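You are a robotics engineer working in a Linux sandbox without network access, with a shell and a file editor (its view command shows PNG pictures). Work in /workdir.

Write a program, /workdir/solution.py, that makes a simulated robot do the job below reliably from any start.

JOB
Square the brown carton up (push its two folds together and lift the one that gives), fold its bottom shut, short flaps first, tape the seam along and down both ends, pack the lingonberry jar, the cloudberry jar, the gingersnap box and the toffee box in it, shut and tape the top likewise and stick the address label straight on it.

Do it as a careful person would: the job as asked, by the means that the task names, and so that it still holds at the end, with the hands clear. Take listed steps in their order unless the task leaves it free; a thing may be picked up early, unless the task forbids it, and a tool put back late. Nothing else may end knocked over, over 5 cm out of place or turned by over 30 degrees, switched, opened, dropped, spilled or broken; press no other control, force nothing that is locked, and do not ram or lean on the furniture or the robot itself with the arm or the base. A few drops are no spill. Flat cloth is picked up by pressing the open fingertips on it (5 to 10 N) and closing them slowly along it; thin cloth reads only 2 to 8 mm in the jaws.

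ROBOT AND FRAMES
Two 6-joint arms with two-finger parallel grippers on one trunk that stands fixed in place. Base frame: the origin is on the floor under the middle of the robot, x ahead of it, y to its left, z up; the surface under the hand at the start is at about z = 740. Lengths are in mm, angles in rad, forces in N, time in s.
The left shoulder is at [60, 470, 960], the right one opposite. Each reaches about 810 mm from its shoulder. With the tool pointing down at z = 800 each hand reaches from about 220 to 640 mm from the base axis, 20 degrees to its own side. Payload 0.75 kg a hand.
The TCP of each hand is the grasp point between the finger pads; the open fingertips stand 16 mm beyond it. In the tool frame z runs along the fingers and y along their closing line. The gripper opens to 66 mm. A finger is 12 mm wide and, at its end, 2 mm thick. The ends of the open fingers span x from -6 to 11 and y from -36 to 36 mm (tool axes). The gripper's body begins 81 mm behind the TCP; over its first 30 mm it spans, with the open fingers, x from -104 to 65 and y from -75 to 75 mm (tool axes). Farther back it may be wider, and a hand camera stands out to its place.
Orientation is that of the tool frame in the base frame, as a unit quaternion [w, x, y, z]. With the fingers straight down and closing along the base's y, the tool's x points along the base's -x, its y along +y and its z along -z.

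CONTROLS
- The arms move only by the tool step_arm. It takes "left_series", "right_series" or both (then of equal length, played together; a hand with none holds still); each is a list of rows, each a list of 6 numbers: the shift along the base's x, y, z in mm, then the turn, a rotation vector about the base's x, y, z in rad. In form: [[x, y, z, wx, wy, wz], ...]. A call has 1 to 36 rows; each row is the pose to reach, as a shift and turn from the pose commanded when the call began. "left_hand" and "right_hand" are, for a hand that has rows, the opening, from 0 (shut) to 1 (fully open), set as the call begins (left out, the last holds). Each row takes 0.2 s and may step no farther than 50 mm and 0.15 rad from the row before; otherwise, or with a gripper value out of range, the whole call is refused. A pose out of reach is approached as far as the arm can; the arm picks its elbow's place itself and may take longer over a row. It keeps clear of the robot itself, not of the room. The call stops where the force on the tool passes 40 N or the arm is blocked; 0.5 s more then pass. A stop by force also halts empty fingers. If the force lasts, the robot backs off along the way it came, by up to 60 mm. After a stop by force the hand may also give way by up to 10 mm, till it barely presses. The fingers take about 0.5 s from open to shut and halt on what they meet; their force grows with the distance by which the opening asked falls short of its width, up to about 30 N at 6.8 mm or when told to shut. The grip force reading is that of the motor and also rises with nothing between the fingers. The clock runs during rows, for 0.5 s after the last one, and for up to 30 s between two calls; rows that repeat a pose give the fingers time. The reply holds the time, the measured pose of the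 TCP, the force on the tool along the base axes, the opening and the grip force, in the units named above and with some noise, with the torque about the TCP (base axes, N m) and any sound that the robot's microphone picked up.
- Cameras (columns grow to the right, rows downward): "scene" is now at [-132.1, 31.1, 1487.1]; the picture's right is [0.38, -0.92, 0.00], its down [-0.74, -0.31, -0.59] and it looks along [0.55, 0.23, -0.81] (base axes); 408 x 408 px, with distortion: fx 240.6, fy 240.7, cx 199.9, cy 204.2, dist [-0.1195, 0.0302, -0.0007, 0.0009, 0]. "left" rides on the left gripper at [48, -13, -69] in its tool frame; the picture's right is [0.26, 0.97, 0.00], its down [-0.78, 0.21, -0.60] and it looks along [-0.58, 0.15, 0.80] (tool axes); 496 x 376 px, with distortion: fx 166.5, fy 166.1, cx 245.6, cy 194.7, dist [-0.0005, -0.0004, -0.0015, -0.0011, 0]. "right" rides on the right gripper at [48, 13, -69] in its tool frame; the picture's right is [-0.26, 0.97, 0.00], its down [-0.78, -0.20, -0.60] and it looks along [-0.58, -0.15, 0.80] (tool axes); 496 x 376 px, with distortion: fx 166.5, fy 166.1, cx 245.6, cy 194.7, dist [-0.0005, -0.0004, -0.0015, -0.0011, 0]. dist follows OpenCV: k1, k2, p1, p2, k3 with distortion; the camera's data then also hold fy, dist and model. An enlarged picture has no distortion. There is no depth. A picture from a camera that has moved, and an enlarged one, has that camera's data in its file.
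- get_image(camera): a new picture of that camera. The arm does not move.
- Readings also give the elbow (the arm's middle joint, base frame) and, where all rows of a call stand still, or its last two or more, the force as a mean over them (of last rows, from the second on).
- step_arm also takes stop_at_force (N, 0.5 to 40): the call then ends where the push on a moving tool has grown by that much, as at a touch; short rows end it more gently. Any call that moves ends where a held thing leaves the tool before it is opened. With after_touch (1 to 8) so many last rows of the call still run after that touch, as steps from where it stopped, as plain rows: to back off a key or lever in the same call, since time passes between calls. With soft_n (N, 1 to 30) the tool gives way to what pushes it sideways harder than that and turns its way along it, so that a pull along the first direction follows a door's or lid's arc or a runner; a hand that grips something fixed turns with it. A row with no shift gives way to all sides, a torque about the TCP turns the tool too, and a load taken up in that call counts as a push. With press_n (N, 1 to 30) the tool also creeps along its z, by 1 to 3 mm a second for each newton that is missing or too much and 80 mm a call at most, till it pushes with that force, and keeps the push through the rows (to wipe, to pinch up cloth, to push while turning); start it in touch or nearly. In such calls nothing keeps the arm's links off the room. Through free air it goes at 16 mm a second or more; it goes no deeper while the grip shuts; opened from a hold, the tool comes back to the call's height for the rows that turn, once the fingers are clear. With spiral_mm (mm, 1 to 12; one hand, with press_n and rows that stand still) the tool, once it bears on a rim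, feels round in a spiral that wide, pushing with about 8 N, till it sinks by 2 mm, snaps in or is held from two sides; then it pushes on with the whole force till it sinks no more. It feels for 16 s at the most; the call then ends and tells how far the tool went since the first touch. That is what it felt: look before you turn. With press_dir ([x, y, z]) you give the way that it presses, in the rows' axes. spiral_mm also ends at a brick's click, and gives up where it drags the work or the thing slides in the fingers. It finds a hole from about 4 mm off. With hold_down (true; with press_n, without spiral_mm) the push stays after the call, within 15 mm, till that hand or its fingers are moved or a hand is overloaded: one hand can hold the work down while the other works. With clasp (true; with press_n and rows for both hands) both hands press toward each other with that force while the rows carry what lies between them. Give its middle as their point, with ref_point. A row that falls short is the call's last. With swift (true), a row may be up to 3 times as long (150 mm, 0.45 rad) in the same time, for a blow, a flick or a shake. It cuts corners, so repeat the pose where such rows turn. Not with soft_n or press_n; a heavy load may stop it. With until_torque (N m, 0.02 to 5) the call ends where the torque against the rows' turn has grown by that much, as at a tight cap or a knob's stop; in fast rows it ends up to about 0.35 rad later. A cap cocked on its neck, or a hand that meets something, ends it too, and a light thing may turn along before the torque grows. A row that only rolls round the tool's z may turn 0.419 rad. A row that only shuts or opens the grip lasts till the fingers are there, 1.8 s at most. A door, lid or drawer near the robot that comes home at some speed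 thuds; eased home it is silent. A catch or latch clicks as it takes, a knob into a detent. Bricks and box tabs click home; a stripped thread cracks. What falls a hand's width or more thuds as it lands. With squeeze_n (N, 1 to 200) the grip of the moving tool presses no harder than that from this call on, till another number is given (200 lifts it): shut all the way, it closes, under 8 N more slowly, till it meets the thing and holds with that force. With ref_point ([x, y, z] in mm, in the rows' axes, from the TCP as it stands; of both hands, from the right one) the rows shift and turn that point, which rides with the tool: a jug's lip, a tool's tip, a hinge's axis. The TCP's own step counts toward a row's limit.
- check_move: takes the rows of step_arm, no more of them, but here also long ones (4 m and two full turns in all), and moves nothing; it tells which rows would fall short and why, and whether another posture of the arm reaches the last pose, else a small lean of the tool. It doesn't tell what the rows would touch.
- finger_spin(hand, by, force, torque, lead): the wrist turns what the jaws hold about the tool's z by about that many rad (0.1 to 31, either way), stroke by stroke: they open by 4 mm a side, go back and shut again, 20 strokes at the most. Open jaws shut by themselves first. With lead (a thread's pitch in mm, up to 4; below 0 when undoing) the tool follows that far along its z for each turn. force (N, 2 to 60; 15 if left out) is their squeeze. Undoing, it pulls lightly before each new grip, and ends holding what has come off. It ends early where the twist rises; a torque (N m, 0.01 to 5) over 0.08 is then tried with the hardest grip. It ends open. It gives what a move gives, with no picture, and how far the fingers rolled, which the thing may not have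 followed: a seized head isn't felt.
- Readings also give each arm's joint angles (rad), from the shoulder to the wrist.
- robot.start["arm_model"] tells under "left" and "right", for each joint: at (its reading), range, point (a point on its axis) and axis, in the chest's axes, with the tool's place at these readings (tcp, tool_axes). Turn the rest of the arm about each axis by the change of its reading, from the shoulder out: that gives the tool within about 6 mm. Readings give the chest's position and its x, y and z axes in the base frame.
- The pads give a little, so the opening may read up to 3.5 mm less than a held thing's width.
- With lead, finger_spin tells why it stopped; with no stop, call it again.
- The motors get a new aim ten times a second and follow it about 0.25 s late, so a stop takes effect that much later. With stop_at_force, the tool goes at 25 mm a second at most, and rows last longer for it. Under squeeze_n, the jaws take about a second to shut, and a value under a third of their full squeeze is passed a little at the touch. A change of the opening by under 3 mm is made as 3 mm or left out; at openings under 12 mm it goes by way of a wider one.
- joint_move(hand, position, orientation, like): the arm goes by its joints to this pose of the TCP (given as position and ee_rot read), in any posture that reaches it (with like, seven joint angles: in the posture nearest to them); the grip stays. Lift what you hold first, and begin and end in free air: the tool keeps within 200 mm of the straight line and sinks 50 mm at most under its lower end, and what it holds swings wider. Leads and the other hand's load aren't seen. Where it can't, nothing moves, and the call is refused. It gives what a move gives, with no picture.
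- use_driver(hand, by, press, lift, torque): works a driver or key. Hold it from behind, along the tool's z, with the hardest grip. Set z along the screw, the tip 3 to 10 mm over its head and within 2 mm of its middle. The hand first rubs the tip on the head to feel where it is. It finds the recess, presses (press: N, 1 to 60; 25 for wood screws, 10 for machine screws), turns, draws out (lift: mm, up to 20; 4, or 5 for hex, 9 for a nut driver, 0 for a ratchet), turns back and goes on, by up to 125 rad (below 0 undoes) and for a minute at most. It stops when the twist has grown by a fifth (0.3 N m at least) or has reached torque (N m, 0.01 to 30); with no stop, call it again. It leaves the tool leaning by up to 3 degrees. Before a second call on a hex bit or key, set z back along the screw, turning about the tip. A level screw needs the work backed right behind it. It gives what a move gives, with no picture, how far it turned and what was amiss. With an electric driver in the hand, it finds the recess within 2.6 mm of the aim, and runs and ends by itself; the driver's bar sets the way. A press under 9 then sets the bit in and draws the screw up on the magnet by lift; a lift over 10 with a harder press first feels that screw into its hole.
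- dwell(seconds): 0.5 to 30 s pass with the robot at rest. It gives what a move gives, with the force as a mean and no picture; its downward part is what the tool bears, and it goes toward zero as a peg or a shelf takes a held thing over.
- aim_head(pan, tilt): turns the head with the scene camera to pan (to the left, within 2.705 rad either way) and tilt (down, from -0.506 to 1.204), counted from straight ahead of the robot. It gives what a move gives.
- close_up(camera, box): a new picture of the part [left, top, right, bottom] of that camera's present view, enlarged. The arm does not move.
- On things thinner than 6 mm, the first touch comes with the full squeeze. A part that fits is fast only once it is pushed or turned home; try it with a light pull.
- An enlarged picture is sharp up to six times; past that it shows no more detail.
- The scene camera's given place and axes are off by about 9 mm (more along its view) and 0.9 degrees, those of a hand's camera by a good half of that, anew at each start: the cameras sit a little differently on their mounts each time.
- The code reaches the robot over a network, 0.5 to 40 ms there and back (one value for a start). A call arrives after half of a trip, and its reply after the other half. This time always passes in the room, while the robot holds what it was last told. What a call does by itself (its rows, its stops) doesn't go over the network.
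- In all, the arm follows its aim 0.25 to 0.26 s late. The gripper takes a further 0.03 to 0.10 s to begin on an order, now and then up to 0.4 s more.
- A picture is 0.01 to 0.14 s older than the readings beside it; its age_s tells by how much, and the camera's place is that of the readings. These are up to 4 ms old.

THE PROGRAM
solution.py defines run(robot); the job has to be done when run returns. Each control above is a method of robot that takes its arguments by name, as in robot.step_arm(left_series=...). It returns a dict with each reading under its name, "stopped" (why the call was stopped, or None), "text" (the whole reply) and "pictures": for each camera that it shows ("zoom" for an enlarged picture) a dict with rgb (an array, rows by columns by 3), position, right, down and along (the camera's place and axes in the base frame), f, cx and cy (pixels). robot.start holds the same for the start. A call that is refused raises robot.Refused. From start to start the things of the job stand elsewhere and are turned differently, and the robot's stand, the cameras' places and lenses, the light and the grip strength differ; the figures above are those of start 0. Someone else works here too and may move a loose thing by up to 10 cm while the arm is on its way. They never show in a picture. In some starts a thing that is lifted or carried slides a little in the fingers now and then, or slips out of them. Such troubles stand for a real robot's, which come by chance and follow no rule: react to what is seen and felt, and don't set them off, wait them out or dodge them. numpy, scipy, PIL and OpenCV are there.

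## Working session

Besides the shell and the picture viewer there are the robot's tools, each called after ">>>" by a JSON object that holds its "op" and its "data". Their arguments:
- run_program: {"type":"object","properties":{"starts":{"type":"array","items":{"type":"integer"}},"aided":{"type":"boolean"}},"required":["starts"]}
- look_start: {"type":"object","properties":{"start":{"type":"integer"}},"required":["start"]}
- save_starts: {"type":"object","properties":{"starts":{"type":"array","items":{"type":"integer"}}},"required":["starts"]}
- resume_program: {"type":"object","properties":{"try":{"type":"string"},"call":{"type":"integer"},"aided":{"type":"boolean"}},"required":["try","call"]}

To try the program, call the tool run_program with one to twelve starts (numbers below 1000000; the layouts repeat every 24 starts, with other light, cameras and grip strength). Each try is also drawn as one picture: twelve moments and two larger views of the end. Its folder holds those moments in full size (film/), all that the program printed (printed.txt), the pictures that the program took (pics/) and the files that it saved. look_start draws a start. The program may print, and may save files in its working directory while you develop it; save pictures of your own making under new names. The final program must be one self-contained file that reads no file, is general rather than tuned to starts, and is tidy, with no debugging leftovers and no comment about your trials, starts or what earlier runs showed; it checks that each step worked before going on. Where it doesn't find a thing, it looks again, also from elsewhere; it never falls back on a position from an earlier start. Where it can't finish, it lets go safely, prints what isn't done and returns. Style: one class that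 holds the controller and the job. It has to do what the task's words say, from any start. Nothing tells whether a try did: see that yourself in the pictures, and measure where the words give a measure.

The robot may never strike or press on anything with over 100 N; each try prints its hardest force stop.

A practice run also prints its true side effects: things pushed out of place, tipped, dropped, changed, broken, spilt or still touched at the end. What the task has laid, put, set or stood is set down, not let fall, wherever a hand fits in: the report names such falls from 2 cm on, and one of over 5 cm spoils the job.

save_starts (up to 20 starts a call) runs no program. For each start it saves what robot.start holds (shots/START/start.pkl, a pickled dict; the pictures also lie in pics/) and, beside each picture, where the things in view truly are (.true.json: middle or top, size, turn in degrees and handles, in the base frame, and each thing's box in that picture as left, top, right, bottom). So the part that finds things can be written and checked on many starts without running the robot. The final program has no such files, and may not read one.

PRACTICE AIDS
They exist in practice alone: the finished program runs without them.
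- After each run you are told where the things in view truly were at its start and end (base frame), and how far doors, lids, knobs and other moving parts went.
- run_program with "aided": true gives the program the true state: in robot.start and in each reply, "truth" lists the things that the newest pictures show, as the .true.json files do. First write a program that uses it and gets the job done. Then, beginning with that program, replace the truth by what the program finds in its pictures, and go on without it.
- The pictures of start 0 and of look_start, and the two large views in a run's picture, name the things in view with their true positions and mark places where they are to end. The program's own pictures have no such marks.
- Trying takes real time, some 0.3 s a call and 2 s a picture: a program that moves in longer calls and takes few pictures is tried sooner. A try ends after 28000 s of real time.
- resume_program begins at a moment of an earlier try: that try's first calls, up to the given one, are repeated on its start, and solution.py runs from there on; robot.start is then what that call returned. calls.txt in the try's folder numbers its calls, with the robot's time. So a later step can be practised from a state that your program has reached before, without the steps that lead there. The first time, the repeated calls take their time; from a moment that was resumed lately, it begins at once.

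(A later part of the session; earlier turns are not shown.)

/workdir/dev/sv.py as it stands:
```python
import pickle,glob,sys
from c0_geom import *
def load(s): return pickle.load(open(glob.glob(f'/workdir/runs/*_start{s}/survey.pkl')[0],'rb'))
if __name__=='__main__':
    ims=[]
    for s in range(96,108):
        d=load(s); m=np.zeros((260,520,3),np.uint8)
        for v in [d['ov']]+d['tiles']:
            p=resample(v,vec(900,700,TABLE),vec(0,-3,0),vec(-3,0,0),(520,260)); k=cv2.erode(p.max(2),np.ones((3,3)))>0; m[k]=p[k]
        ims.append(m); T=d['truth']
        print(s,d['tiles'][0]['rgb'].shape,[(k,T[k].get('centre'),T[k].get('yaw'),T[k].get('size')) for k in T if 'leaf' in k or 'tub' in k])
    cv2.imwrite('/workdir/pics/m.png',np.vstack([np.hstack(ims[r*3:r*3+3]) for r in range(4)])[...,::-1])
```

View /workdir/pics/m.png

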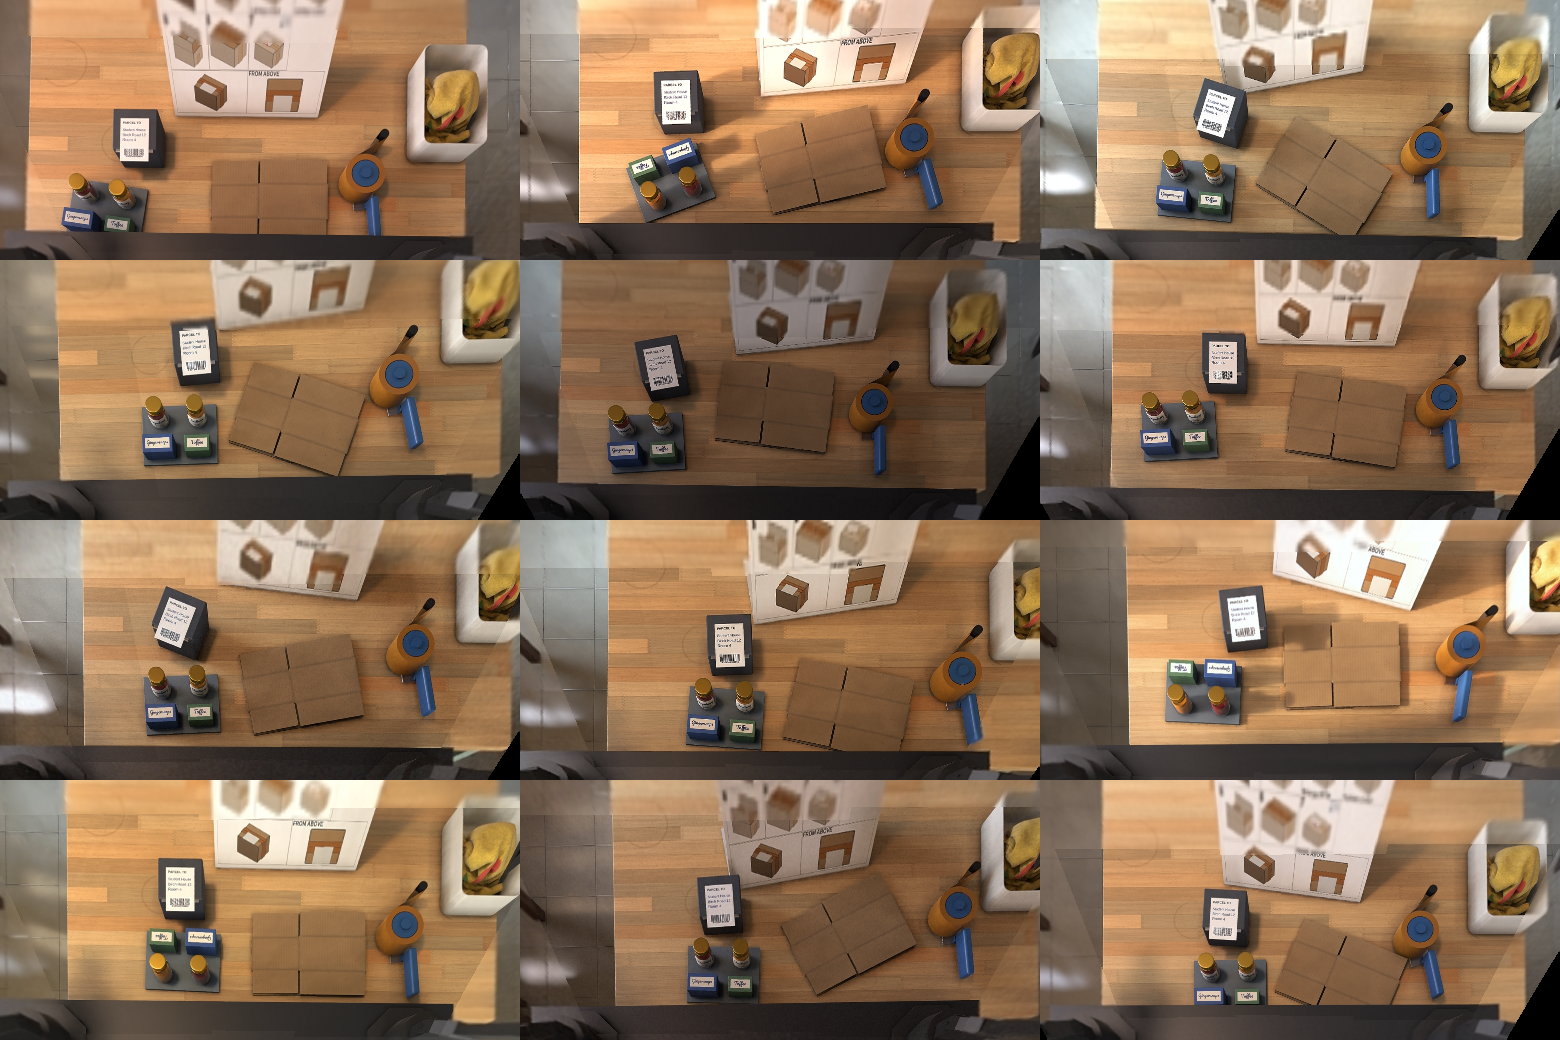

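>>> {"op": "run_program", "data": {"starts": [108,109,110,111,112,113,114,115,116,117,118,119], "aided": true}}

```text
start 108: the program ran to its end; ended at 5 s after 7 calls; force stops 0; side effects: none; picture: runs/048_start108/film.png
truly, at the start (base frame, mm): lingonberry jar middle [232.0, 338.0, 781.0], turned 83.0 degrees; brown carton inside top [263.0, -58.0, 813.0], turned -79.0 degrees; cloudberry jar middle [245.0, 447.0, 781.0], turned 83.0 degrees; gingersnap box middle [319.0, 328.0, 768.0], turned 83.0 degrees; toffee box middle [331.0, 437.0, 765.0], turned 83.0 degrees; address label middle [446.0, 340.0, 815.0], turned -113.0 degrees; brown carton left wall middle [301.0, -20.0, 748.0], turned to 2.0 degrees (shut 90.0, open 0.0); brown carton left bottom flap middle [220.0, -35.0, 748.0], turned to 0.0 degrees (shut 90.0, open 0.0); brown carton left top flap middle [382.0, -5.0, 748.0], turned to 0.0 degrees (shut 90.0, open 0.0); brown carton front bottom flap middle [222.0, -66.0, 742.0], turned to 0.0 degrees (shut 90.0, open 0.0); brown carton front top flap middle [392.0, -33.0, 742.0], turned to 0.0 degrees (shut 90.0, open 0.0); label feeder middle [470.0, 330.0, 777.0], turned -113.0 degrees; brown carton back wall middle [333.0, -187.0, 751.0], turned to 178.0 degrees (shut 90.0, open 0.0); preserve board middle [280.0, 388.0, 744.0], turned 83.0 degrees; brown carton back bottom flap middle [248.0, -203.0, 751.0], turned to 0.0 degrees (shut 90.0, open 0.0); brown carton back top flap middle [418.0, -171.0, 751.0], turned to 0.0 degrees (shut 90.0, open 0.0)
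truly, at the end (base frame, mm): lingonberry jar middle [232.0, 338.0, 781.0], turned 83.0 degrees; brown carton inside top [263.0, -58.0, 813.0], turned -79.0 degrees; cloudberry jar middle [245.0, 447.0, 781.0], turned 83.0 degrees; gingersnap box middle [319.0, 328.0, 768.0], turned 83.0 degrees; toffee box middle [331.0, 437.0, 765.0], turned 83.0 degrees; address label middle [446.0, 340.0, 815.0], turned -113.0 degrees; blue tape gun middle [340.0, -376.0, 769.0], turned 15.0 degrees; preserve board middle [280.0, 388.0, 744.0], turned 83.0 degrees; yellow t-shirt middle [557.0, -569.0, 781.0], its own corners (two of the hem, then the upper outer ends) [[561.0, -633.0, 745.0], [561.0, -580.0, 745.0], [660.0, -549.0, 745.0], [481.0, -626.0, 745.0]], the middle of its top edge [568.0, -504.0, 746.0], 18% lying open; label feeder middle [470.0, 330.0, 777.0], turned -113.0 degrees; washing tub middle [570.0, -577.0, 775.0], turned 0.0 degrees; brown carton right bottom flap middle [258.0, -232.0, 744.0], turned to -0.0 degrees (shut 90.0, open 0.0)
truly, parts that move: brown carton left wall turns from 90 (shut) to 0 (open) degrees: 2 at the start, 2 to 2 on the way, 2 at the end; brown carton left bottom flap turns from 90 (shut) to 0 (open) degrees: 0 at the start, 0 to 0 on the way, 0 at the end; brown carton left top flap turns from 90 (shut) to 0 (open) degrees: 0 at the start, 0 to 0 on the way, 0 at the end; brown carton front bottom flap turns from 90 (shut) to 0 (open) degrees: 0 at the start, 0 to 0 on the way, 0 at the end; brown carton front top flap turns from 90 (shut) to 0 (open) degrees: 0 at the start, 0 to 0 on the way, 0 at the end; brown carton back wall turns from 90 (shut) to 0 (open) degrees: 178 at the start, 178 to 178 on the way, 178 at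 the end; brown carton back bottom flap turns from 90 (shut) to 0 (open) degrees: 0 at the start, 0 to 0 on the way, 0 at the end; brown carton back top flap turns from 90 (shut) to 0 (open) degrees: 0 at the start, 0 to 0 on the way, 0 at the end

start 109: the program ran to its end; ended at 5 s after 7 calls; force stops 0; side effects: none; picture: runs/048_start109/film.png
truly, at the start (base frame, mm): brown carton middle [348.0, -205.0, 742.0], turned -83.0 degrees; lingonberry jar middle [304.0, -1.0, 781.0], turned 94.0 degrees; brown carton inside top [303.0, -210.0, 813.0], turned -83.0 degrees; cloudberry jar middle [296.0, 109.0, 781.0], turned 94.0 degrees; gingersnap box middle [391.0, 5.0, 768.0], turned 94.0 degrees; toffee box middle [383.0, 115.0, 765.0], turned 94.0 degrees; address label middle [504.0, 106.0, 815.0], turned -87.0 degrees; brown carton left wall middle [344.0, -175.0, 748.0], turned to 2.0 degrees (shut 90.0, open 0.0); preserve board middle [342.0, 57.0, 744.0], turned 94.0 degrees; brown carton left top flap middle [426.0, -165.0, 748.0], turned to 0.0 degrees (shut 90.0, open 0.0); brown carton front top flap middle [433.0, -194.0, 742.0], turned to 0.0 degrees (shut 90.0, open 0.0); brown carton left bottom flap middle [262.0, -185.0, 748.0], turned to 0.0 degrees (shut 90.0, open 0.0); brown carton front bottom flap middle [262.0, -216.0, 742.0], turned to 0.0 degrees (shut 90.0, open 0.0); brown carton back wall middle [365.0, -344.0, 751.0], turned to 178.0 degrees (shut 90.0, open 0.0); brown carton back top flap middle [451.0, -333.0, 751.0], turned to 0.0 degrees (shut 90.0, open 0.0); label feeder middle [530.0, 107.0, 777.0], turned -87.0 degrees
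truly, at the end (base frame, mm): brown carton middle [348.0, -205.0, 742.0], turned -83.0 degrees; lingonberry jar middle [304.0, -1.0, 781.0], turned 94.0 degrees; brown carton inside top [303.0, -210.0, 813.0], turned -83.0 degrees; cloudberry jar middle [296.0, 109.0, 781.0], turned 94.0 degrees; gingersnap box middle [391.0, 5.0, 768.0], turned 94.0 degrees; toffee box middle [383.0, 115.0, 765.0], turned 94.0 degrees; address label middle [504.0, 106.0, 815.0], turned -87.0 degrees; blue tape gun middle [383.0, -573.0, 769.0], turned 12.0 degrees; brown carton back bottom flap middle [279.0, -354.0, 751.0], turned to 0.0 degrees (shut 90.0, open 0.0); brown carton back wall middle [365.0, -344.0, 751.0], turned to 178.0 degrees (shut 90.0, open 0.0); brown carton back top flap middle [451.0, -333.0, 751.0], turned to 0.0 degrees (shut 90.0, open 0.0)
truly, parts that move: brown carton left wall turns from 90 (shut) to 0 (open) degrees: 2 at the start, 2 to 2 on the way, 2 at the end; brown carton left top flap turns from 90 (shut) to 0 (open) degrees: 0 at the start, 0 to 0 on the way, 0 at the end; brown carton front top flap turns from 90 (shut) to 0 (open) degrees: 0 at the start, 0 to 0 on the way, 0 at the end; brown carton left bottom flap turns from 90 (shut) to 0 (open) degrees: 0 at the start, 0 to 0 on the way, 0 at the end; brown carton front bottom flap turns from 90 (shut) to 0 (open) degrees: 0 at the start, 0 to 0 on the way, 0 at the end; brown carton back wall turns from 90 (shut) to 0 (open) degrees: 178 at the start, 178 to 178 on the way, 178 at the end; brown carton back top flap turns from 90 (shut) to 0 (open) degrees: 0 at the start, 0 to 0 on the way, 0 at the end; brown carton back bottom flap turns from 90 (shut) to 0 (open) degrees: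 0 at the start, 0 to 0 on the way, 0 at the end

start 110: the program ran to its end; ended at 4 s after 7 calls; force stops 0; side effects: none; picture: runs/048_start110/film.png
truly, at the start (base frame, mm): brown carton middle [413.0, -78.0, 742.0], turned -80.0 degrees; lingonberry jar middle [403.0, 296.0, 781.0], turned -87.0 degrees; brown carton inside top [369.0, -85.0, 813.0], turned -80.0 degrees; cloudberry jar middle [409.0, 186.0, 781.0], turned -87.0 degrees; gingersnap box middle [317.0, 292.0, 768.0], turned -87.0 degrees; toffee box middle [322.0, 182.0, 765.0], turned -87.0 degrees; address label middle [529.0, 271.0, 815.0], turned -111.0 degrees; brown carton left bottom flap middle [327.0, -62.0, 748.0], turned to 0.0 degrees (shut 90.0, open 0.0); brown carton front bottom flap middle [328.0, -92.0, 742.0], turned to 0.0 degrees (shut 90.0, open 0.0); brown carton left wall middle [408.0, -48.0, 748.0], turned to 2.0 degrees (shut 90.0, open 0.0); label feeder middle [553.0, 262.0, 777.0], turned -111.0 degrees; brown carton back bottom flap middle [352.0, -230.0, 751.0], turned to 0.0 degrees (shut 90.0, open 0.0); preserve board middle [364.0, 239.0, 744.0], turned -87.0 degrees; brown carton back wall middle [437.0, -216.0, 751.0], turned to 178.0 degrees (shut 90.0, open 0.0); brown carton left top flap middle [490.0, -35.0, 748.0], turned to 0.0 degrees (shut 90.0, open 0.0); brown carton front top flap middle [499.0, -64.0, 742.0], turned to 0.0 degrees (shut 90.0, open 0.0)
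truly, at the end (base frame, mm): brown carton middle [413.0, -78.0, 742.0], turned -80.0 degrees; lingonberry jar middle [403.0, 296.0, 781.0], turned -87.0 degrees; brown carton inside top [369.0, -85.0, 813.0], turned -80.0 degrees; cloudberry jar middle [409.0, 186.0, 781.0], turned -87.0 degrees; gingersnap box middle [317.0, 292.0, 768.0], turned -87.0 degrees; toffee box middle [322.0, 182.0, 765.0], turned -87.0 degrees; address label middle [529.0, 271.0, 815.0], turned -111.0 degrees; blue tape gun middle [402.0, -419.0, 769.0], turned 0.0 degrees; brown carton right bottom flap middle [360.0, -259.0, 744.0], turned to -0.0 degrees (shut 90.0, open 0.0); brown carton back bottom flap middle [352.0, -230.0, 751.0], turned to 0.0 degrees (shut 90.0, open 0.0); preserve board middle [364.0, 239.0, 744.0], turned -87.0 degrees
truly, parts that move: brown carton left bottom flap turns from 90 (shut) to 0 (open) degrees: 0 at the start, 0 to 0 on the way, 0 at the end; brown carton front bottom flap turns from 90 (shut) to 0 (open) degrees: 0 at the start, 0 to 0 on the way, 0 at the end; brown carton left wall turns from 90 (shut) to 0 (open) degrees: 2 at the start, 2 to 2 on the way, 2 at the end; brown carton back bottom flap turns from 90 (shut) to 0 (open) degrees: 0 at the start, 0 to 0 on the way, 0 at the end; brown carton back wall turns from 90 (shut) to 0 (open) degrees: 178 at the start, 178 to 178 on the way, 178 at the end; brown carton left top flap turns from 90 (shut) to 0 (open) degrees: 0 at the start, 0 to 0 on the way, 0 at the end; brown carton front top flap turns from 90 (shut) to 0 (open) degrees: 0 at the start, 0 to 0 on the way, 0 at the end; brown carton right bottom flap turns from 90 (shut) to 0 (open) degrees: -0 at the start, -0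 to -0 on the way, -0 at the end

start 111: the program ran to its end; ended at 4 s after 7 calls; force stops 0; side effects: none; picture: runs/048_start111/film.png
truly, at the start (base frame, mm): brown carton middle [337.0, -141.0, 742.0], turned -82.0 degrees; lingonberry jar middle [389.0, 210.0, 781.0], turned -84.0 degrees; brown carton inside top [293.0, -147.0, 813.0], turned -82.0 degrees; cloudberry jar middle [401.0, 101.0, 781.0], turned -84.0 degrees; gingersnap box middle [303.0, 201.0, 768.0], turned -84.0 degrees; toffee box middle [315.0, 91.0, 765.0], turned -84.0 degrees; address label middle [519.0, 170.0, 815.0], turned -92.0 degrees; preserve board middle [353.0, 151.0, 744.0], turned -84.0 degrees; label feeder middle [545.0, 169.0, 777.0], turned -92.0 degrees; brown carton left wall middle [333.0, -111.0, 748.0], turned to 2.0 degrees (shut 90.0, open 0.0); brown carton left bottom flap middle [251.0, -122.0, 748.0], turned to 0.0 degrees (shut 90.0, open 0.0); brown carton front bottom flap middle [252.0, -153.0, 742.0], turned to 0.0 degrees (shut 90.0, open 0.0); brown carton left top flap middle [415.0, -100.0, 748.0], turned to 0.0 degrees (shut 90.0, open 0.0); brown carton back wall middle [356.0, -280.0, 751.0], turned to 178.0 degrees (shut 90.0, open 0.0); brown carton front top flap middle [423.0, -129.0, 742.0], turned to 0.0 degrees (shut 90.0, open 0.0); brown carton back bottom flap middle [270.0, -291.0, 751.0], turned to 0.0 degrees (shut 90.0, open 0.0)
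truly, at the end (base frame, mm): brown carton middle [337.0, -141.0, 742.0], turned -82.0 degrees; lingonberry jar middle [389.0, 210.0, 781.0], turned -84.0 degrees; brown carton inside top [293.0, -147.0, 813.0], turned -82.0 degrees; cloudberry jar middle [401.0, 101.0, 781.0], turned -84.0 degrees; gingersnap box middle [303.0, 201.0, 768.0], turned -84.0 degrees; toffee box middle [315.0, 91.0, 765.0], turned -84.0 degrees; address label middle [519.0, 170.0, 815.0], turned -92.0 degrees; blue tape gun middle [410.0, -475.0, 769.0], turned -2.0 degrees; brown carton right bottom flap middle [278.0, -321.0, 744.0], turned to -0.0 degrees (shut 90.0, open 0.0); brown carton right wall middle [360.0, -310.0, 744.0], turned to 2.0 degrees (shut 90.0, open 0.0); brown carton back bottom flap middle [270.0, -291.0, 751.0], turned to 0.0 degrees (shut 90.0, open 0.0); brown carton back wall middle [356.0, -280.0, 751.0], turned to 178.0 degrees (shut 90.0, open 0.0); brown carton back top flap middle [442.0, -268.0, 751.0], turned to 0.0 degrees (shut 90.0, open 0.0)
truly, parts that move: brown carton left wall turns from 90 (shut) to 0 (open) degrees: 2 at the start, 2 to 2 on the way, 2 at the end; brown carton left bottom flap turns from 90 (shut) to 0 (open) degrees: 0 at the start, 0 to 0 on the way, 0 at the end; brown carton front bottom flap turns from 90 (shut) to 0 (open) degrees: 0 at the start, 0 to 0 on the way, 0 at the end; brown carton left top flap turns from 90 (shut) to 0 (open) degrees: 0 at the start, 0 to 0 on the way, 0 at the end; brown carton back wall turns from 90 (shut) to 0 (open) degrees: 178 at the start, 178 to 178 on the way, 178 at the end; brown carton front top flap turns from 90 (shut) to 0 (open) degrees: 0 at the start, 0 to 0 on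 the way, 0 at the end; brown carton back bottom flap turns from 90 (shut) to 0 (open) degrees: 0 at the start, 0 to 0 on the way, 0 at the end; brown carton back top flap turns from 90 (shut) to 0 (open) degrees: 0 at the start, 0 to 0 on the way, 0 at the end

start 112: the program ran to its end; ended at 5 s after 7 calls; force stops 0; side effects: none; picture: runs/048_start112/film.png
truly, at the start (base frame, mm): brown carton middle [347.0, -224.0, 742.0], turned -119.0 degrees; lingonberry jar middle [326.0, 111.0, 781.0], turned -89.0 degrees; brown carton inside top [308.0, -203.0, 813.0], turned -119.0 degrees; cloudberry jar middle [329.0, 1.0, 781.0], turned -89.0 degrees; gingersnap box middle [239.0, 109.0, 768.0], turned -89.0 degrees; toffee box middle [242.0, -1.0, 765.0], turned -89.0 degrees; address label middle [474.0, 16.0, 815.0], turned -78.0 degrees; preserve board middle [286.0, 55.0, 744.0], turned -89.0 degrees; label feeder middle [499.0, 21.0, 777.0], turned -78.0 degrees; brown carton back top flap middle [355.0, -389.0, 751.0], turned to 0.0 degrees (shut 90.0, open 0.0); brown carton front top flap middle [423.0, -266.0, 742.0], turned to 0.0 degrees (shut 90.0, open 0.0); brown carton left bottom flap middle [289.0, -158.0, 748.0], turned to 0.0 degrees (shut 90.0, open 0.0); brown carton left top flap middle [434.0, -238.0, 748.0], turned to 0.0 degrees (shut 90.0, open 0.0); brown carton back wall middle [280.0, -347.0, 751.0], turned to 178.0 degrees (shut 90.0, open 0.0); brown carton left wall middle [362.0, -198.0, 748.0], turned to 2.0 degrees (shut 90.0, open 0.0); brown carton front bottom flap middle [271.0, -183.0, 742.0], turned to 0.0 degrees (shut 90.0, open 0.0)
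truly, at the end (base frame, mm): brown carton middle [347.0, -224.0, 742.0], turned -119.0 degrees; lingonberry jar middle [326.0, 111.0, 781.0], turned -89.0 degrees; brown carton inside top [308.0, -203.0, 813.0], turned -119.0 degrees; cloudberry jar middle [329.0, 1.0, 781.0], turned -89.0 degrees; gingersnap box middle [239.0, 109.0, 768.0], turned -89.0 degrees; toffee box middle [242.0, -1.0, 765.0], turned -89.0 degrees; address label middle [474.0, 16.0, 815.0], turned -78.0 degrees; brown carton back top flap middle [355.0, -389.0, 751.0], turned to 0.0 degrees (shut 90.0, open 0.0); blue tape gun middle [370.0, -685.0, 769.0], turned 8.0 degrees; brown carton back wall middle [280.0, -347.0, 751.0], turned to 178.0 degrees (shut 90.0, open 0.0); brown carton back bottom flap middle [204.0, -305.0, 751.0], turned to 0.0 degrees (shut 90.0, open 0.0); brown carton front top flap middle [423.0, -266.0, 742.0], turned to 0.0 degrees (shut 90.0, open 0.0)
truly, parts that move: brown carton back top flap turns from 90 (shut) to 0 (open) degrees: 0 at the start, 0 to 0 on the way, 0 at the end; brown carton front top flap turns from 90 (shut) to 0 (open) degrees: 0 at the start, 0 to 0 on the way, 0 at the end; brown carton left bottom flap turns from 90 (shut) to 0 (open) degrees: 0 at the start, 0 to 0 on the way, 0 at the end; brown carton left top flap turns from 90 (shut) to 0 (open) degrees: 0 at the start, 0 to 0 on the way, 0 at the end; brown carton back wall turns from 90 (shut) to 0 (open) degrees: 178 at the start, 178 to 178 on the way, 178 at the end; brown carton left wall turns from 90 (shut) to 0 (open) degrees: 2 at the start, 2 to 2 on the way, 2 at the end; brown carton front bottom flap turns from 90 (shut) to 0 (open) degrees: 0 at the start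, 0 to 0 on the way, 0 at the end; brown carton back bottom flap turns from 90 (shut) to 0 (open) degrees: 0 at the start, 0 to 0 on the way, 0 at the end

start 113: the program ran to its end; ended at 4 s after 7 calls; force stops 0; side effects: none; picture: runs/048_start113/film.png
truly, at the start (base frame, mm): brown carton middle [320.0, -175.0, 742.0], turned -73.0 degrees; lingonberry jar middle [326.0, 196.0, 781.0], turned -87.0 degrees; brown carton inside top [277.0, -189.0, 813.0], turned -73.0 degrees; cloudberry jar middle [331.0, 86.0, 781.0], turned -87.0 degrees; gingersnap box middle [239.0, 192.0, 768.0], turned -87.0 degrees; toffee box middle [244.0, 83.0, 765.0], turned -87.0 degrees; address label middle [446.0, 111.0, 815.0], turned -115.0 degrees; label feeder middle [470.0, 100.0, 777.0], turned -115.0 degrees; preserve board middle [286.0, 139.0, 744.0], turned -87.0 degrees; brown carton left wall middle [311.0, -147.0, 748.0], turned to 2.0 degrees (shut 90.0, open 0.0); brown carton left bottom flap middle [232.0, -171.0, 748.0], turned to 0.0 degrees (shut 90.0, open 0.0); brown carton left top flap middle [389.0, -122.0, 748.0], turned to 0.0 degrees (shut 90.0, open 0.0); brown carton front bottom flap middle [237.0, -201.0, 742.0], turned to 0.0 degrees (shut 90.0, open 0.0); brown carton front top flap middle [402.0, -150.0, 742.0], turned to 0.0 degrees (shut 90.0, open 0.0); brown carton back wall middle [361.0, -309.0, 751.0], turned to 178.0 degrees (shut 90.0, open 0.0); brown carton back bottom flap middle [279.0, -335.0, 751.0], turned to 0.0 degrees (shut 90.0, open 0.0)
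truly, at the end (base frame, mm): brown carton middle [320.0, -175.0, 742.0], turned -73.0 degrees; lingonberry jar middle [326.0, 196.0, 781.0], turned -87.0 degrees; brown carton inside top [277.0, -189.0, 813.0], turned -73.0 degrees; cloudberry jar middle [331.0, 86.0, 781.0], turned -87.0 degrees; gingersnap box middle [239.0, 192.0, 768.0], turned -87.0 degrees; toffee box middle [244.0, 83.0, 765.0], turned -87.0 degrees; address label middle [446.0, 111.0, 815.0], turned -115.0 degrees; blue tape gun middle [356.0, -565.0, 769.0], turned 19.0 degrees; brown carton back bottom flap middle [279.0, -335.0, 751.0], turned to 0.0 degrees (shut 90.0, open 0.0); brown carton back wall middle [361.0, -309.0, 751.0], turned to 178.0 degrees (shut 90.0, open 0.0); brown carton back top flap middle [444.0, -283.0, 751.0], turned to 0.0 degrees (shut 90.0, open 0.0)
truly, parts that move: brown carton left wall turns from 90 (shut) to 0 (open) degrees: 2 at the start, 2 to 2 on the way, 2 at the end; brown carton left bottom flap turns from 90 (shut) to 0 (open) degrees: 0 at the start, 0 to 0 on the way, 0 at the end; brown carton left top flap turns from 90 (shut) to 0 (open) degrees: 0 at the start, 0 to 0 on the way, 0 at the end; brown carton front bottom flap turns from 90 (shut) to 0 (open) degrees: 0 at the start, 0 to 0 on the way, 0 at the end; brown carton front top flap turns from 90 (shut) to 0 (open) degrees: 0 at the start, 0 to 0 on the way, 0 at the end; brown carton back wall turns from 90 (shut) to 0 (open) degrees: 178 at the start, 178 to 178 on the way, 178 at the end; brown carton back bottom flap turns from 90 (shut) to 0 (open) degrees: 0 at the start, 0 to 0 on the way, 0 at the end; brown carton back top flap turns from 90 (shut) to 0 (open) degrees: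 0 at the start, 0 to 0 on the way, 0 at the end

start 114: the program ran to its end; ended at 5 s after 7 calls; force stops 0; side effects: none; picture: runs/048_start114/film.png
truly, at the start (base frame, mm): brown carton middle [403.0, -3.0, 742.0], turned -100.0 degrees; lingonberry jar middle [371.0, 348.0, 781.0], turned -89.0 degrees; brown carton inside top [359.0, 5.0, 813.0], turned -100.0 degrees; cloudberry jar middle [373.0, 238.0, 781.0], turned -89.0 degrees; gingersnap box middle [284.0, 346.0, 768.0], turned -89.0 degrees; toffee box middle [286.0, 236.0, 765.0], turned -89.0 degrees; address label middle [515.0, 246.0, 815.0], turned -110.0 degrees; brown carton left bottom flap middle [327.0, 41.0, 748.0], turned to 0.0 degrees (shut 90.0, open 0.0); brown carton left wall middle [408.0, 27.0, 748.0], turned to 2.0 degrees (shut 90.0, open 0.0); brown carton front bottom flap middle [318.0, 12.0, 742.0], turned to 0.0 degrees (shut 90.0, open 0.0); brown carton left top flap middle [489.0, 13.0, 748.0], turned to 0.0 degrees (shut 90.0, open 0.0); brown carton back bottom flap middle [294.0, -126.0, 751.0], turned to 0.0 degrees (shut 90.0, open 0.0); brown carton front top flap middle [488.0, -18.0, 742.0], turned to 0.0 degrees (shut 90.0, open 0.0); brown carton back wall middle [379.0, -141.0, 751.0], turned to 178.0 degrees (shut 90.0, open 0.0); brown carton back top flap middle [464.0, -155.0, 751.0], turned to 0.0 degrees (shut 90.0, open 0.0); label feeder middle [540.0, 237.0, 777.0], turned -110.0 degrees
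truly, at the end (base frame, mm): brown carton middle [403.0, -3.0, 742.0], turned -100.0 degrees; lingonberry jar middle [371.0, 348.0, 781.0], turned -89.0 degrees; brown carton inside top [359.0, 5.0, 813.0], turned -100.0 degrees; cloudberry jar middle [373.0, 238.0, 781.0], turned -89.0 degrees; gingersnap box middle [284.0, 346.0, 768.0], turned -89.0 degrees; toffee box middle [286.0, 236.0, 765.0], turned -89.0 degrees; address label middle [515.0, 246.0, 815.0], turned -110.0 degrees; preserve board middle [330.0, 292.0, 744.0], turned -89.0 degrees; blue tape gun middle [488.0, -362.0, 769.0], turned -4.0 degrees
truly, parts that move: brown carton left bottom flap turns from 90 (shut) to 0 (open) degrees: 0 at the start, 0 to 0 on the way, 0 at the end; brown carton left wall turns from 90 (shut) to 0 (open) degrees: 2 at the start, 2 to 2 on the way, 2 at the end; brown carton front bottom flap turns from 90 (shut) to 0 (open) degrees: 0 at the start, 0 to 0 on the way, 0 at the end; brown carton left top flap turns from 90 (shut) to 0 (open) degrees: 0 at the start, 0 to 0 on the way, 0 at the end; brown carton back bottom flap turns from 90 (shut) to 0 (open) degrees: 0 at the start, 0 to 0 on the way, 0 at the end; brown carton front top flap turns from 90 (shut) to 0 (open) degrees: 0 at the start, 0 to 0 on the way, 0 at the end; brown carton back wall turns from 90 (shut) to 0 (open) degrees: 178 at the start, 178 to 178 on the way, 178 at the end; brown carton back top flap turns from 90 (shut) to 0 (open) degrees: 0 at the start, 0 to 0 on the way, 0 at the end

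start 115: the program ran to its end; ended at 5 s after 7 calls; force stops 0; side effects: none; picture: runs/048_start115/film.png
truly, at the start (base frame, mm): brown carton middle [380.0, 26.0, 742.0], turned -79.0 degrees; lingonberry jar middle [319.0, 361.0, 781.0], turned -88.0 degrees; brown carton inside top [336.0, 17.0, 813.0], turned -79.0 degrees; cloudberry jar middle [322.0, 251.0, 781.0], turned -88.0 degrees; gingersnap box middle [232.0, 358.0, 768.0], turned -88.0 degrees; toffee box middle [235.0, 248.0, 765.0], turned -88.0 degrees; address label middle [467.0, 262.0, 815.0], turned -111.0 degrees; brown carton left wall middle [374.0, 55.0, 748.0], turned to 2.0 degrees (shut 90.0, open 0.0); brown carton front bottom flap middle [295.0, 9.0, 742.0], turned to 0.0 degrees (shut 90.0, open 0.0); brown carton left bottom flap middle [293.0, 39.0, 748.0], turned to 0.0 degrees (shut 90.0, open 0.0); brown carton back wall middle [407.0, -111.0, 751.0], turned to 178.0 degrees (shut 90.0, open 0.0); brown carton back bottom flap middle [323.0, -128.0, 751.0], turned to 0.0 degrees (shut 90.0, open 0.0); brown carton left top flap middle [455.0, 71.0, 748.0], turned to 0.0 degrees (shut 90.0, open 0.0); brown carton front top flap middle [465.0, 43.0, 742.0], turned to 0.0 degrees (shut 90.0, open 0.0); brown carton back top flap middle [492.0, -95.0, 751.0], turned to 0.0 degrees (shut 90.0, open 0.0); label feeder middle [491.0, 252.0, 777.0], turned -111.0 degrees
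truly, at the end (base frame, mm): brown carton middle [380.0, 26.0, 742.0], turned -79.0 degrees; lingonberry jar middle [319.0, 361.0, 781.0], turned -88.0 degrees; brown carton inside top [336.0, 17.0, 813.0], turned -79.0 degrees; cloudberry jar middle [322.0, 251.0, 781.0], turned -88.0 degrees; gingersnap box middle [232.0, 358.0, 768.0], turned -88.0 degrees; toffee box middle [235.0, 248.0, 765.0], turned -88.0 degrees; address label middle [467.0, 262.0, 815.0], turned -111.0 degrees; blue tape gun middle [380.0, -440.0, 769.0], turned 4.0 degrees; preserve board middle [278.0, 304.0, 744.0], turned -88.0 degrees; yellow t-shirt middle [607.0, -619.0, 781.0], its own corners (two of the hem, then the upper outer ends) [[611.0, -683.0, 745.0], [611.0, -630.0, 745.0], [710.0, -599.0, 745.0], [531.0, -676.0, 745.0]], the middle of its top edge [618.0, -554.0, 746.0], 18% lying open
truly, parts that move: brown carton left wall turns from 90 (shut) to 0 (open) degrees: 2 at the start, 2 to 2 on the way, 2 at the end; brown carton front bottom flap turns from 90 (shut) to 0 (open) degrees: 0 at the start, 0 to 0 on the way, 0 at the end; brown carton left bottom flap turns from 90 (shut) to 0 (open) degrees: 0 at the start, 0 to 0 on the way, 0 at the end; brown carton back wall turns from 90 (shut) to 0 (open) degrees: 178 at the start, 178 to 178 on the way, 178 at the end; brown carton back bottom flap turns from 90 (shut) to 0 (open) degrees: 0 at the start, 0 to 0 on the way, 0 at the end; brown carton left top flap turns from 90 (shut) to 0 (open) degrees: 0 at the start, 0 to 0 on the way, 0 at the end; brown carton front top flap turns from 90 (shut) to 0 (open) degrees: 0 at the start, 0 to 0 on the way, 0 at the end; brown carton back top flap turns from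 90 (shut) to 0 (open) degrees: 0 at the start, 0 to 0 on the way, 0 at the end

start 116: the program ran to its end; ended at 4 s after 7 calls; force stops 0; side effects: none; picture: runs/048_start116/film.png
truly, at the start (base frame, mm): brown carton middle [438.0, -160.0, 742.0], turned -75.0 degrees; lingonberry jar middle [434.0, 189.0, 781.0], turned -93.0 degrees; brown carton inside top [395.0, -171.0, 813.0], turned -75.0 degrees; cloudberry jar middle [429.0, 80.0, 781.0], turned -93.0 degrees; gingersnap box middle [347.0, 194.0, 768.0], turned -93.0 degrees; toffee box middle [342.0, 84.0, 765.0], turned -93.0 degrees; address label middle [537.0, 179.0, 815.0], turned -87.0 degrees; preserve board middle [389.0, 137.0, 744.0], turned -93.0 degrees; brown carton left bottom flap middle [351.0, -152.0, 748.0], turned to 0.0 degrees (shut 90.0, open 0.0); label feeder middle [563.0, 180.0, 777.0], turned -87.0 degrees; brown carton front bottom flap middle [355.0, -182.0, 742.0], turned to 0.0 degrees (shut 90.0, open 0.0); brown carton left wall middle [430.0, -131.0, 748.0], turned to 2.0 degrees (shut 90.0, open 0.0); brown carton back bottom flap middle [391.0, -317.0, 751.0], turned to 0.0 degrees (shut 90.0, open 0.0); brown carton left top flap middle [510.0, -110.0, 748.0], turned to 0.0 degrees (shut 90.0, open 0.0); brown carton back wall middle [474.0, -295.0, 751.0], turned to 178.0 degrees (shut 90.0, open 0.0); brown carton front top flap middle [522.0, -138.0, 742.0], turned to 0.0 degrees (shut 90.0, open 0.0)
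truly, at the end (base frame, mm): brown carton middle [438.0, -160.0, 742.0], turned -75.0 degrees; lingonberry jar middle [434.0, 189.0, 781.0], turned -93.0 degrees; brown carton inside top [395.0, -171.0, 813.0], turned -75.0 degrees; cloudberry jar middle [429.0, 80.0, 781.0], turned -93.0 degrees; gingersnap box middle [347.0, 194.0, 768.0], turned -93.0 degrees; toffee box middle [342.0, 84.0, 765.0], turned -93.0 degrees; address label middle [537.0, 179.0, 815.0], turned -87.0 degrees; blue tape gun middle [461.0, -491.0, 769.0], turned 1.0 degrees; brown carton back bottom flap middle [391.0, -317.0, 751.0], turned to 0.0 degrees (shut 90.0, open 0.0); brown carton back wall middle [474.0, -295.0, 751.0], turned to 178.0 degrees (shut 90.0, open 0.0)
truly, parts that move: brown carton left bottom flap turns from 90 (shut) to 0 (open) degrees: 0 at the start, 0 to 0 on the way, 0 at the end; brown carton front bottom flap turns from 90 (shut) to 0 (open) degrees: 0 at the start, 0 to 0 on the way, 0 at the end; brown carton left wall turns from 90 (shut) to 0 (open) degrees: 2 at the start, 2 to 2 on the way, 2 at the end; brown carton back bottom flap turns from 90 (shut) to 0 (open) degrees: 0 at the start, 0 to 0 on the way, 0 at the end; brown carton left top flap turns from 90 (shut) to 0 (open) degrees: 0 at the start, 0 to 0 on the way, 0 at the end; brown carton back wall turns from 90 (shut) to 0 (open) degrees: 178 at the start, 178 to 178 on the way, 178 at the end; brown carton front top flap turns from 90 (shut) to 0 (open) degrees: 0 at the start, 0 to 0 on the way, 0 at the end

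start 117: the program ran to its end; ended at 5 s after 7 calls; force stops 0; side effects: none; picture: runs/048_start117/film.png
truly, at the start (base frame, mm): lingonberry jar middle [483.0, 163.0, 781.0], turned -97.0 degrees; brown carton inside top [444.0, -216.0, 813.0], turned -75.0 degrees; cloudberry jar middle [469.0, 54.0, 781.0], turned -97.0 degrees; gingersnap box middle [397.0, 174.0, 768.0], turned -97.0 degrees; toffee box middle [383.0, 65.0, 765.0], turned -97.0 degrees; address label middle [592.0, 36.0, 815.0], turned -81.0 degrees; brown carton left bottom flap middle [400.0, -197.0, 748.0], turned to 0.0 degrees (shut 90.0, open 0.0); brown carton front bottom flap middle [403.0, -227.0, 742.0], turned to 0.0 degrees (shut 90.0, open 0.0); brown carton left wall middle [479.0, -176.0, 748.0], turned to 2.0 degrees (shut 90.0, open 0.0); brown carton back bottom flap middle [439.0, -362.0, 751.0], turned to 0.0 degrees (shut 90.0, open 0.0); brown carton back wall middle [522.0, -340.0, 751.0], turned to 178.0 degrees (shut 90.0, open 0.0); preserve board middle [435.0, 114.0, 744.0], turned -97.0 degrees; brown carton left top flap middle [559.0, -155.0, 748.0], turned to 0.0 degrees (shut 90.0, open 0.0); brown carton front top flap middle [570.0, -183.0, 742.0], turned to 0.0 degrees (shut 90.0, open 0.0); brown carton back top flap middle [606.0, -318.0, 751.0], turned to 0.0 degrees (shut 90.0, open 0.0)
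truly, at the end (base frame, mm): lingonberry jar middle [483.0, 163.0, 781.0], turned -97.0 degrees; brown carton inside top [444.0, -216.0, 813.0], turned -75.0 degrees; cloudberry jar middle [469.0, 54.0, 781.0], turned -97.0 degrees; gingersnap box middle [397.0, 174.0, 768.0], turned -97.0 degrees; toffee box middle [383.0, 65.0, 765.0], turned -97.0 degrees; address label middle [592.0, 36.0, 815.0], turned -81.0 degrees; blue tape gun middle [488.0, -536.0, 769.0], turned 6.0 degrees; brown carton back bottom flap middle [439.0, -362.0, 751.0], turned to 0.0 degrees (shut 90.0, open 0.0); brown carton back wall middle [522.0, -340.0, 751.0], turned to 178.0 degrees (shut 90.0, open 0.0)
truly, parts that move: brown carton left bottom flap turns from 90 (shut) to 0 (open) degrees: 0 at the start, 0 to 0 on the way, 0 at the end; brown carton front bottom flap turns from 90 (shut) to 0 (open) degrees: 0 at the start, 0 to 0 on the way, 0 at the end; brown carton left wall turns from 90 (shut) to 0 (open) degrees: 2 at the start, 2 to 2 on the way, 2 at the end; brown carton back bottom flap turns from 90 (shut) to 0 (open) degrees: 0 at the start, 0 to 0 on the way, 0 at the end; brown carton back wall turns from 90 (shut) to 0 (open) degrees: 178 at the start, 178 to 178 on the way, 178 at the end; brown carton left top flap turns from 90 (shut) to 0 (open) degrees: 0 at the start, 0 to 0 on the way, 0 at the end; brown carton front top flap turns from 90 (shut) to 0 (open) degrees: 0 at the start, 0 to 0 on the way, 0 at the end; brown carton back top flap turns from 90 (shut) to 0 (open) degrees: 0 at the start, 0 to 0 on the way, 0 at the end

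start 118: the program ran to its end; ended at 4 s after 7 calls; force stops 0; side effects: none; picture: runs/048_start118/film.png
truly, at the start (base frame, mm): brown carton middle [380.0, -128.0, 742.0], turned -105.0 degrees; lingonberry jar middle [336.0, 235.0, 781.0], turned -76.0 degrees; brown carton inside top [337.0, -117.0, 813.0], turned -105.0 degrees; cloudberry jar middle [363.0, 128.0, 781.0], turned -76.0 degrees; gingersnap box middle [251.0, 213.0, 768.0], turned -76.0 degrees; toffee box middle [279.0, 106.0, 765.0], turned -76.0 degrees; address label middle [520.0, 124.0, 815.0], turned -119.0 degrees; preserve board middle [309.0, 171.0, 744.0], turned -76.0 degrees; brown carton left bottom flap middle [309.0, -78.0, 748.0], turned to 0.0 degrees (shut 90.0, open 0.0); brown carton left wall middle [388.0, -99.0, 748.0], turned to 2.0 degrees (shut 90.0, open 0.0); brown carton front bottom flap middle [297.0, -106.0, 742.0], turned to 0.0 degrees (shut 90.0, open 0.0); brown carton back bottom flap middle [260.0, -240.0, 751.0], turned to 0.0 degrees (shut 90.0, open 0.0); brown carton back wall middle [343.0, -263.0, 751.0], turned to 178.0 degrees (shut 90.0, open 0.0); label feeder middle [543.0, 111.0, 777.0], turned -119.0 degrees; brown carton left top flap middle [468.0, -121.0, 748.0], turned to 0.0 degrees (shut 90.0, open 0.0); brown carton front top flap middle [463.0, -151.0, 742.0], turned to 0.0 degrees (shut 90.0, open 0.0)
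truly, at the end (base frame, mm): brown carton middle [380.0, -128.0, 742.0], turned -105.0 degrees; lingonberry jar middle [336.0, 235.0, 781.0], turned -76.0 degrees; brown carton inside top [337.0, -117.0, 813.0], turned -105.0 degrees; cloudberry jar middle [363.0, 128.0, 781.0], turned -76.0 degrees; gingersnap box middle [251.0, 213.0, 768.0], turned -76.0 degrees; toffee box middle [279.0, 106.0, 765.0], turned -76.0 degrees; address label middle [520.0, 124.0, 815.0], turned -119.0 degrees; blue tape gun middle [410.0, -552.0, 769.0], turned -9.0 degrees; brown carton right wall middle [335.0, -293.0, 744.0], turned to 2.0 degrees (shut 90.0, open 0.0); brown carton right top flap middle [415.0, -314.0, 744.0], turned to -0.0 degrees (shut 90.0, open 0.0); brown carton back wall middle [343.0, -263.0, 751.0], turned to 178.0 degrees (shut 90.0, open 0.0); brown carton right bottom flap middle [256.0, -271.0, 744.0], turned to -0.0 degrees (shut 90.0, open 0.0); brown carton back top flap middle [426.0, -286.0, 751.0], turned to 0.0 degrees (shut 90.0, open 0.0); brown carton back bottom flap middle [260.0, -240.0, 751.0], turned to 0.0 degrees (shut 90.0, open 0.0)
truly, parts that move: brown carton left bottom flap turns from 90 (shut) to 0 (open) degrees: 0 at the start, 0 to 0 on the way, 0 at the end; brown carton left wall turns from 90 (shut) to 0 (open) degrees: 2 at the start, 2 to 2 on the way, 2 at the end; brown carton front bottom flap turns from 90 (shut) to 0 (open) degrees: 0 at the start, 0 to 0 on the way, 0 at the end; brown carton back bottom flap turns from 90 (shut) to 0 (open) degrees: 0 at the start, 0 to 0 on the way, 0 at the end; brown carton back wall turns from 90 (shut) to 0 (open) degrees: 178 at the start, 178 to 178 on the way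, 178 at the end; brown carton left top flap turns from 90 (shut) to 0 (open) degrees: 0 at the start, 0 to 0 on the way, 0 at the end; brown carton front top flap turns from 90 (shut) to 0 (open) degrees: 0 at the start, 0 to 0 on the way, 0 at the end; brown carton back top flap turns from 90 (shut) to 0 (open) degrees: 0 at the start, 0 to 0 on the way, 0 at the end

start 119: the program ran to its end; ended at 5 s after 7 calls; force stops 0; side effects: none; picture: runs/048_start119/film.png
truly, at the start (base frame, mm): brown carton middle [467.0, -70.0, 742.0], turned -73.0 degrees; lingonberry jar middle [378.0, 345.0, 781.0], turned -89.0 degrees; brown carton inside top [424.0, -83.0, 813.0], turned -73.0 degrees; cloudberry jar middle [380.0, 235.0, 781.0], turned -89.0 degrees; gingersnap box middle [291.0, 343.0, 768.0], turned -89.0 degrees; toffee box middle [293.0, 233.0, 765.0], turned -89.0 degrees; address label middle [497.0, 199.0, 815.0], turned -103.0 degrees; label feeder middle [522.0, 193.0, 777.0], turned -103.0 degrees; preserve board middle [337.0, 289.0, 744.0], turned -89.0 degrees; brown carton left bottom flap middle [379.0, -65.0, 748.0], turned to 0.0 degrees (shut 90.0, open 0.0); brown carton front bottom flap middle [384.0, -95.0, 742.0], turned to 0.0 degrees (shut 90.0, open 0.0); brown carton left wall middle [458.0, -41.0, 748.0], turned to 2.0 degrees (shut 90.0, open 0.0); brown carton back bottom flap middle [425.0, -229.0, 751.0], turned to 0.0 degrees (shut 90.0, open 0.0); brown carton left top flap middle [537.0, -17.0, 748.0], turned to 0.0 degrees (shut 90.0, open 0.0); brown carton back wall middle [508.0, -203.0, 751.0], turned to 178.0 degrees (shut 90.0, open 0.0); brown carton front top flap middle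 [549.0, -44.0, 742.0], turned to 0.0 degrees (shut 90.0, open 0.0)
truly, at the end (base frame, mm): brown carton middle [467.0, -70.0, 742.0], turned -73.0 degrees; lingonberry jar middle [378.0, 345.0, 781.0], turned -89.0 degrees; brown carton inside top [424.0, -83.0, 813.0], turned -73.0 degrees; cloudberry jar middle [380.0, 235.0, 781.0], turned -89.0 degrees; gingersnap box middle [291.0, 343.0, 768.0], turned -89.0 degrees; toffee box middle [293.0, 233.0, 765.0], turned -89.0 degrees; address label middle [497.0, 199.0, 815.0], turned -103.0 degrees; blue tape gun middle [483.0, -407.0, 769.0], turned -4.0 degrees; preserve board middle [337.0, 289.0, 744.0], turned -89.0 degrees
truly, parts that move: brown carton left bottom flap turns from 90 (shut) to 0 (open) degrees: 0 at the start, 0 to 0 on the way, 0 at the end; brown carton front bottom flap turns from 90 (shut) to 0 (open) degrees: 0 at the start, 0 to 0 on the way, 0 at the end; brown carton left wall turns from 90 (shut) to 0 (open) degrees: 2 at the start, 2 to 2 on the way, 2 at the end; brown carton back bottom flap turns from 90 (shut) to 0 (open) degrees: 0 at the start, 0 to 0 on the way, 0 at the end; brown carton left top flap turns from 90 (shut) to 0 (open) degrees: 0 at the start, 0 to 0 on the way, 0 at the end; brown carton back wall turns from 90 (shut) to 0 (open) degrees: 178 at the start, 178 to 178 on the way, 178 at the end; brown carton front top flap turns from 90 (shut) to 0 (open) degrees: 0 at the start, 0 to 0 on the way, 0 at the end
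```

```bash
cd /workdir/dev; sed -i 's/for s in range(96,108):/for s in range(int(sys.argv[1]),int(sys.argv[1])+12):/' sv.py; python3 sv.py 108 > /dev/null
```

```text
(no output)
```

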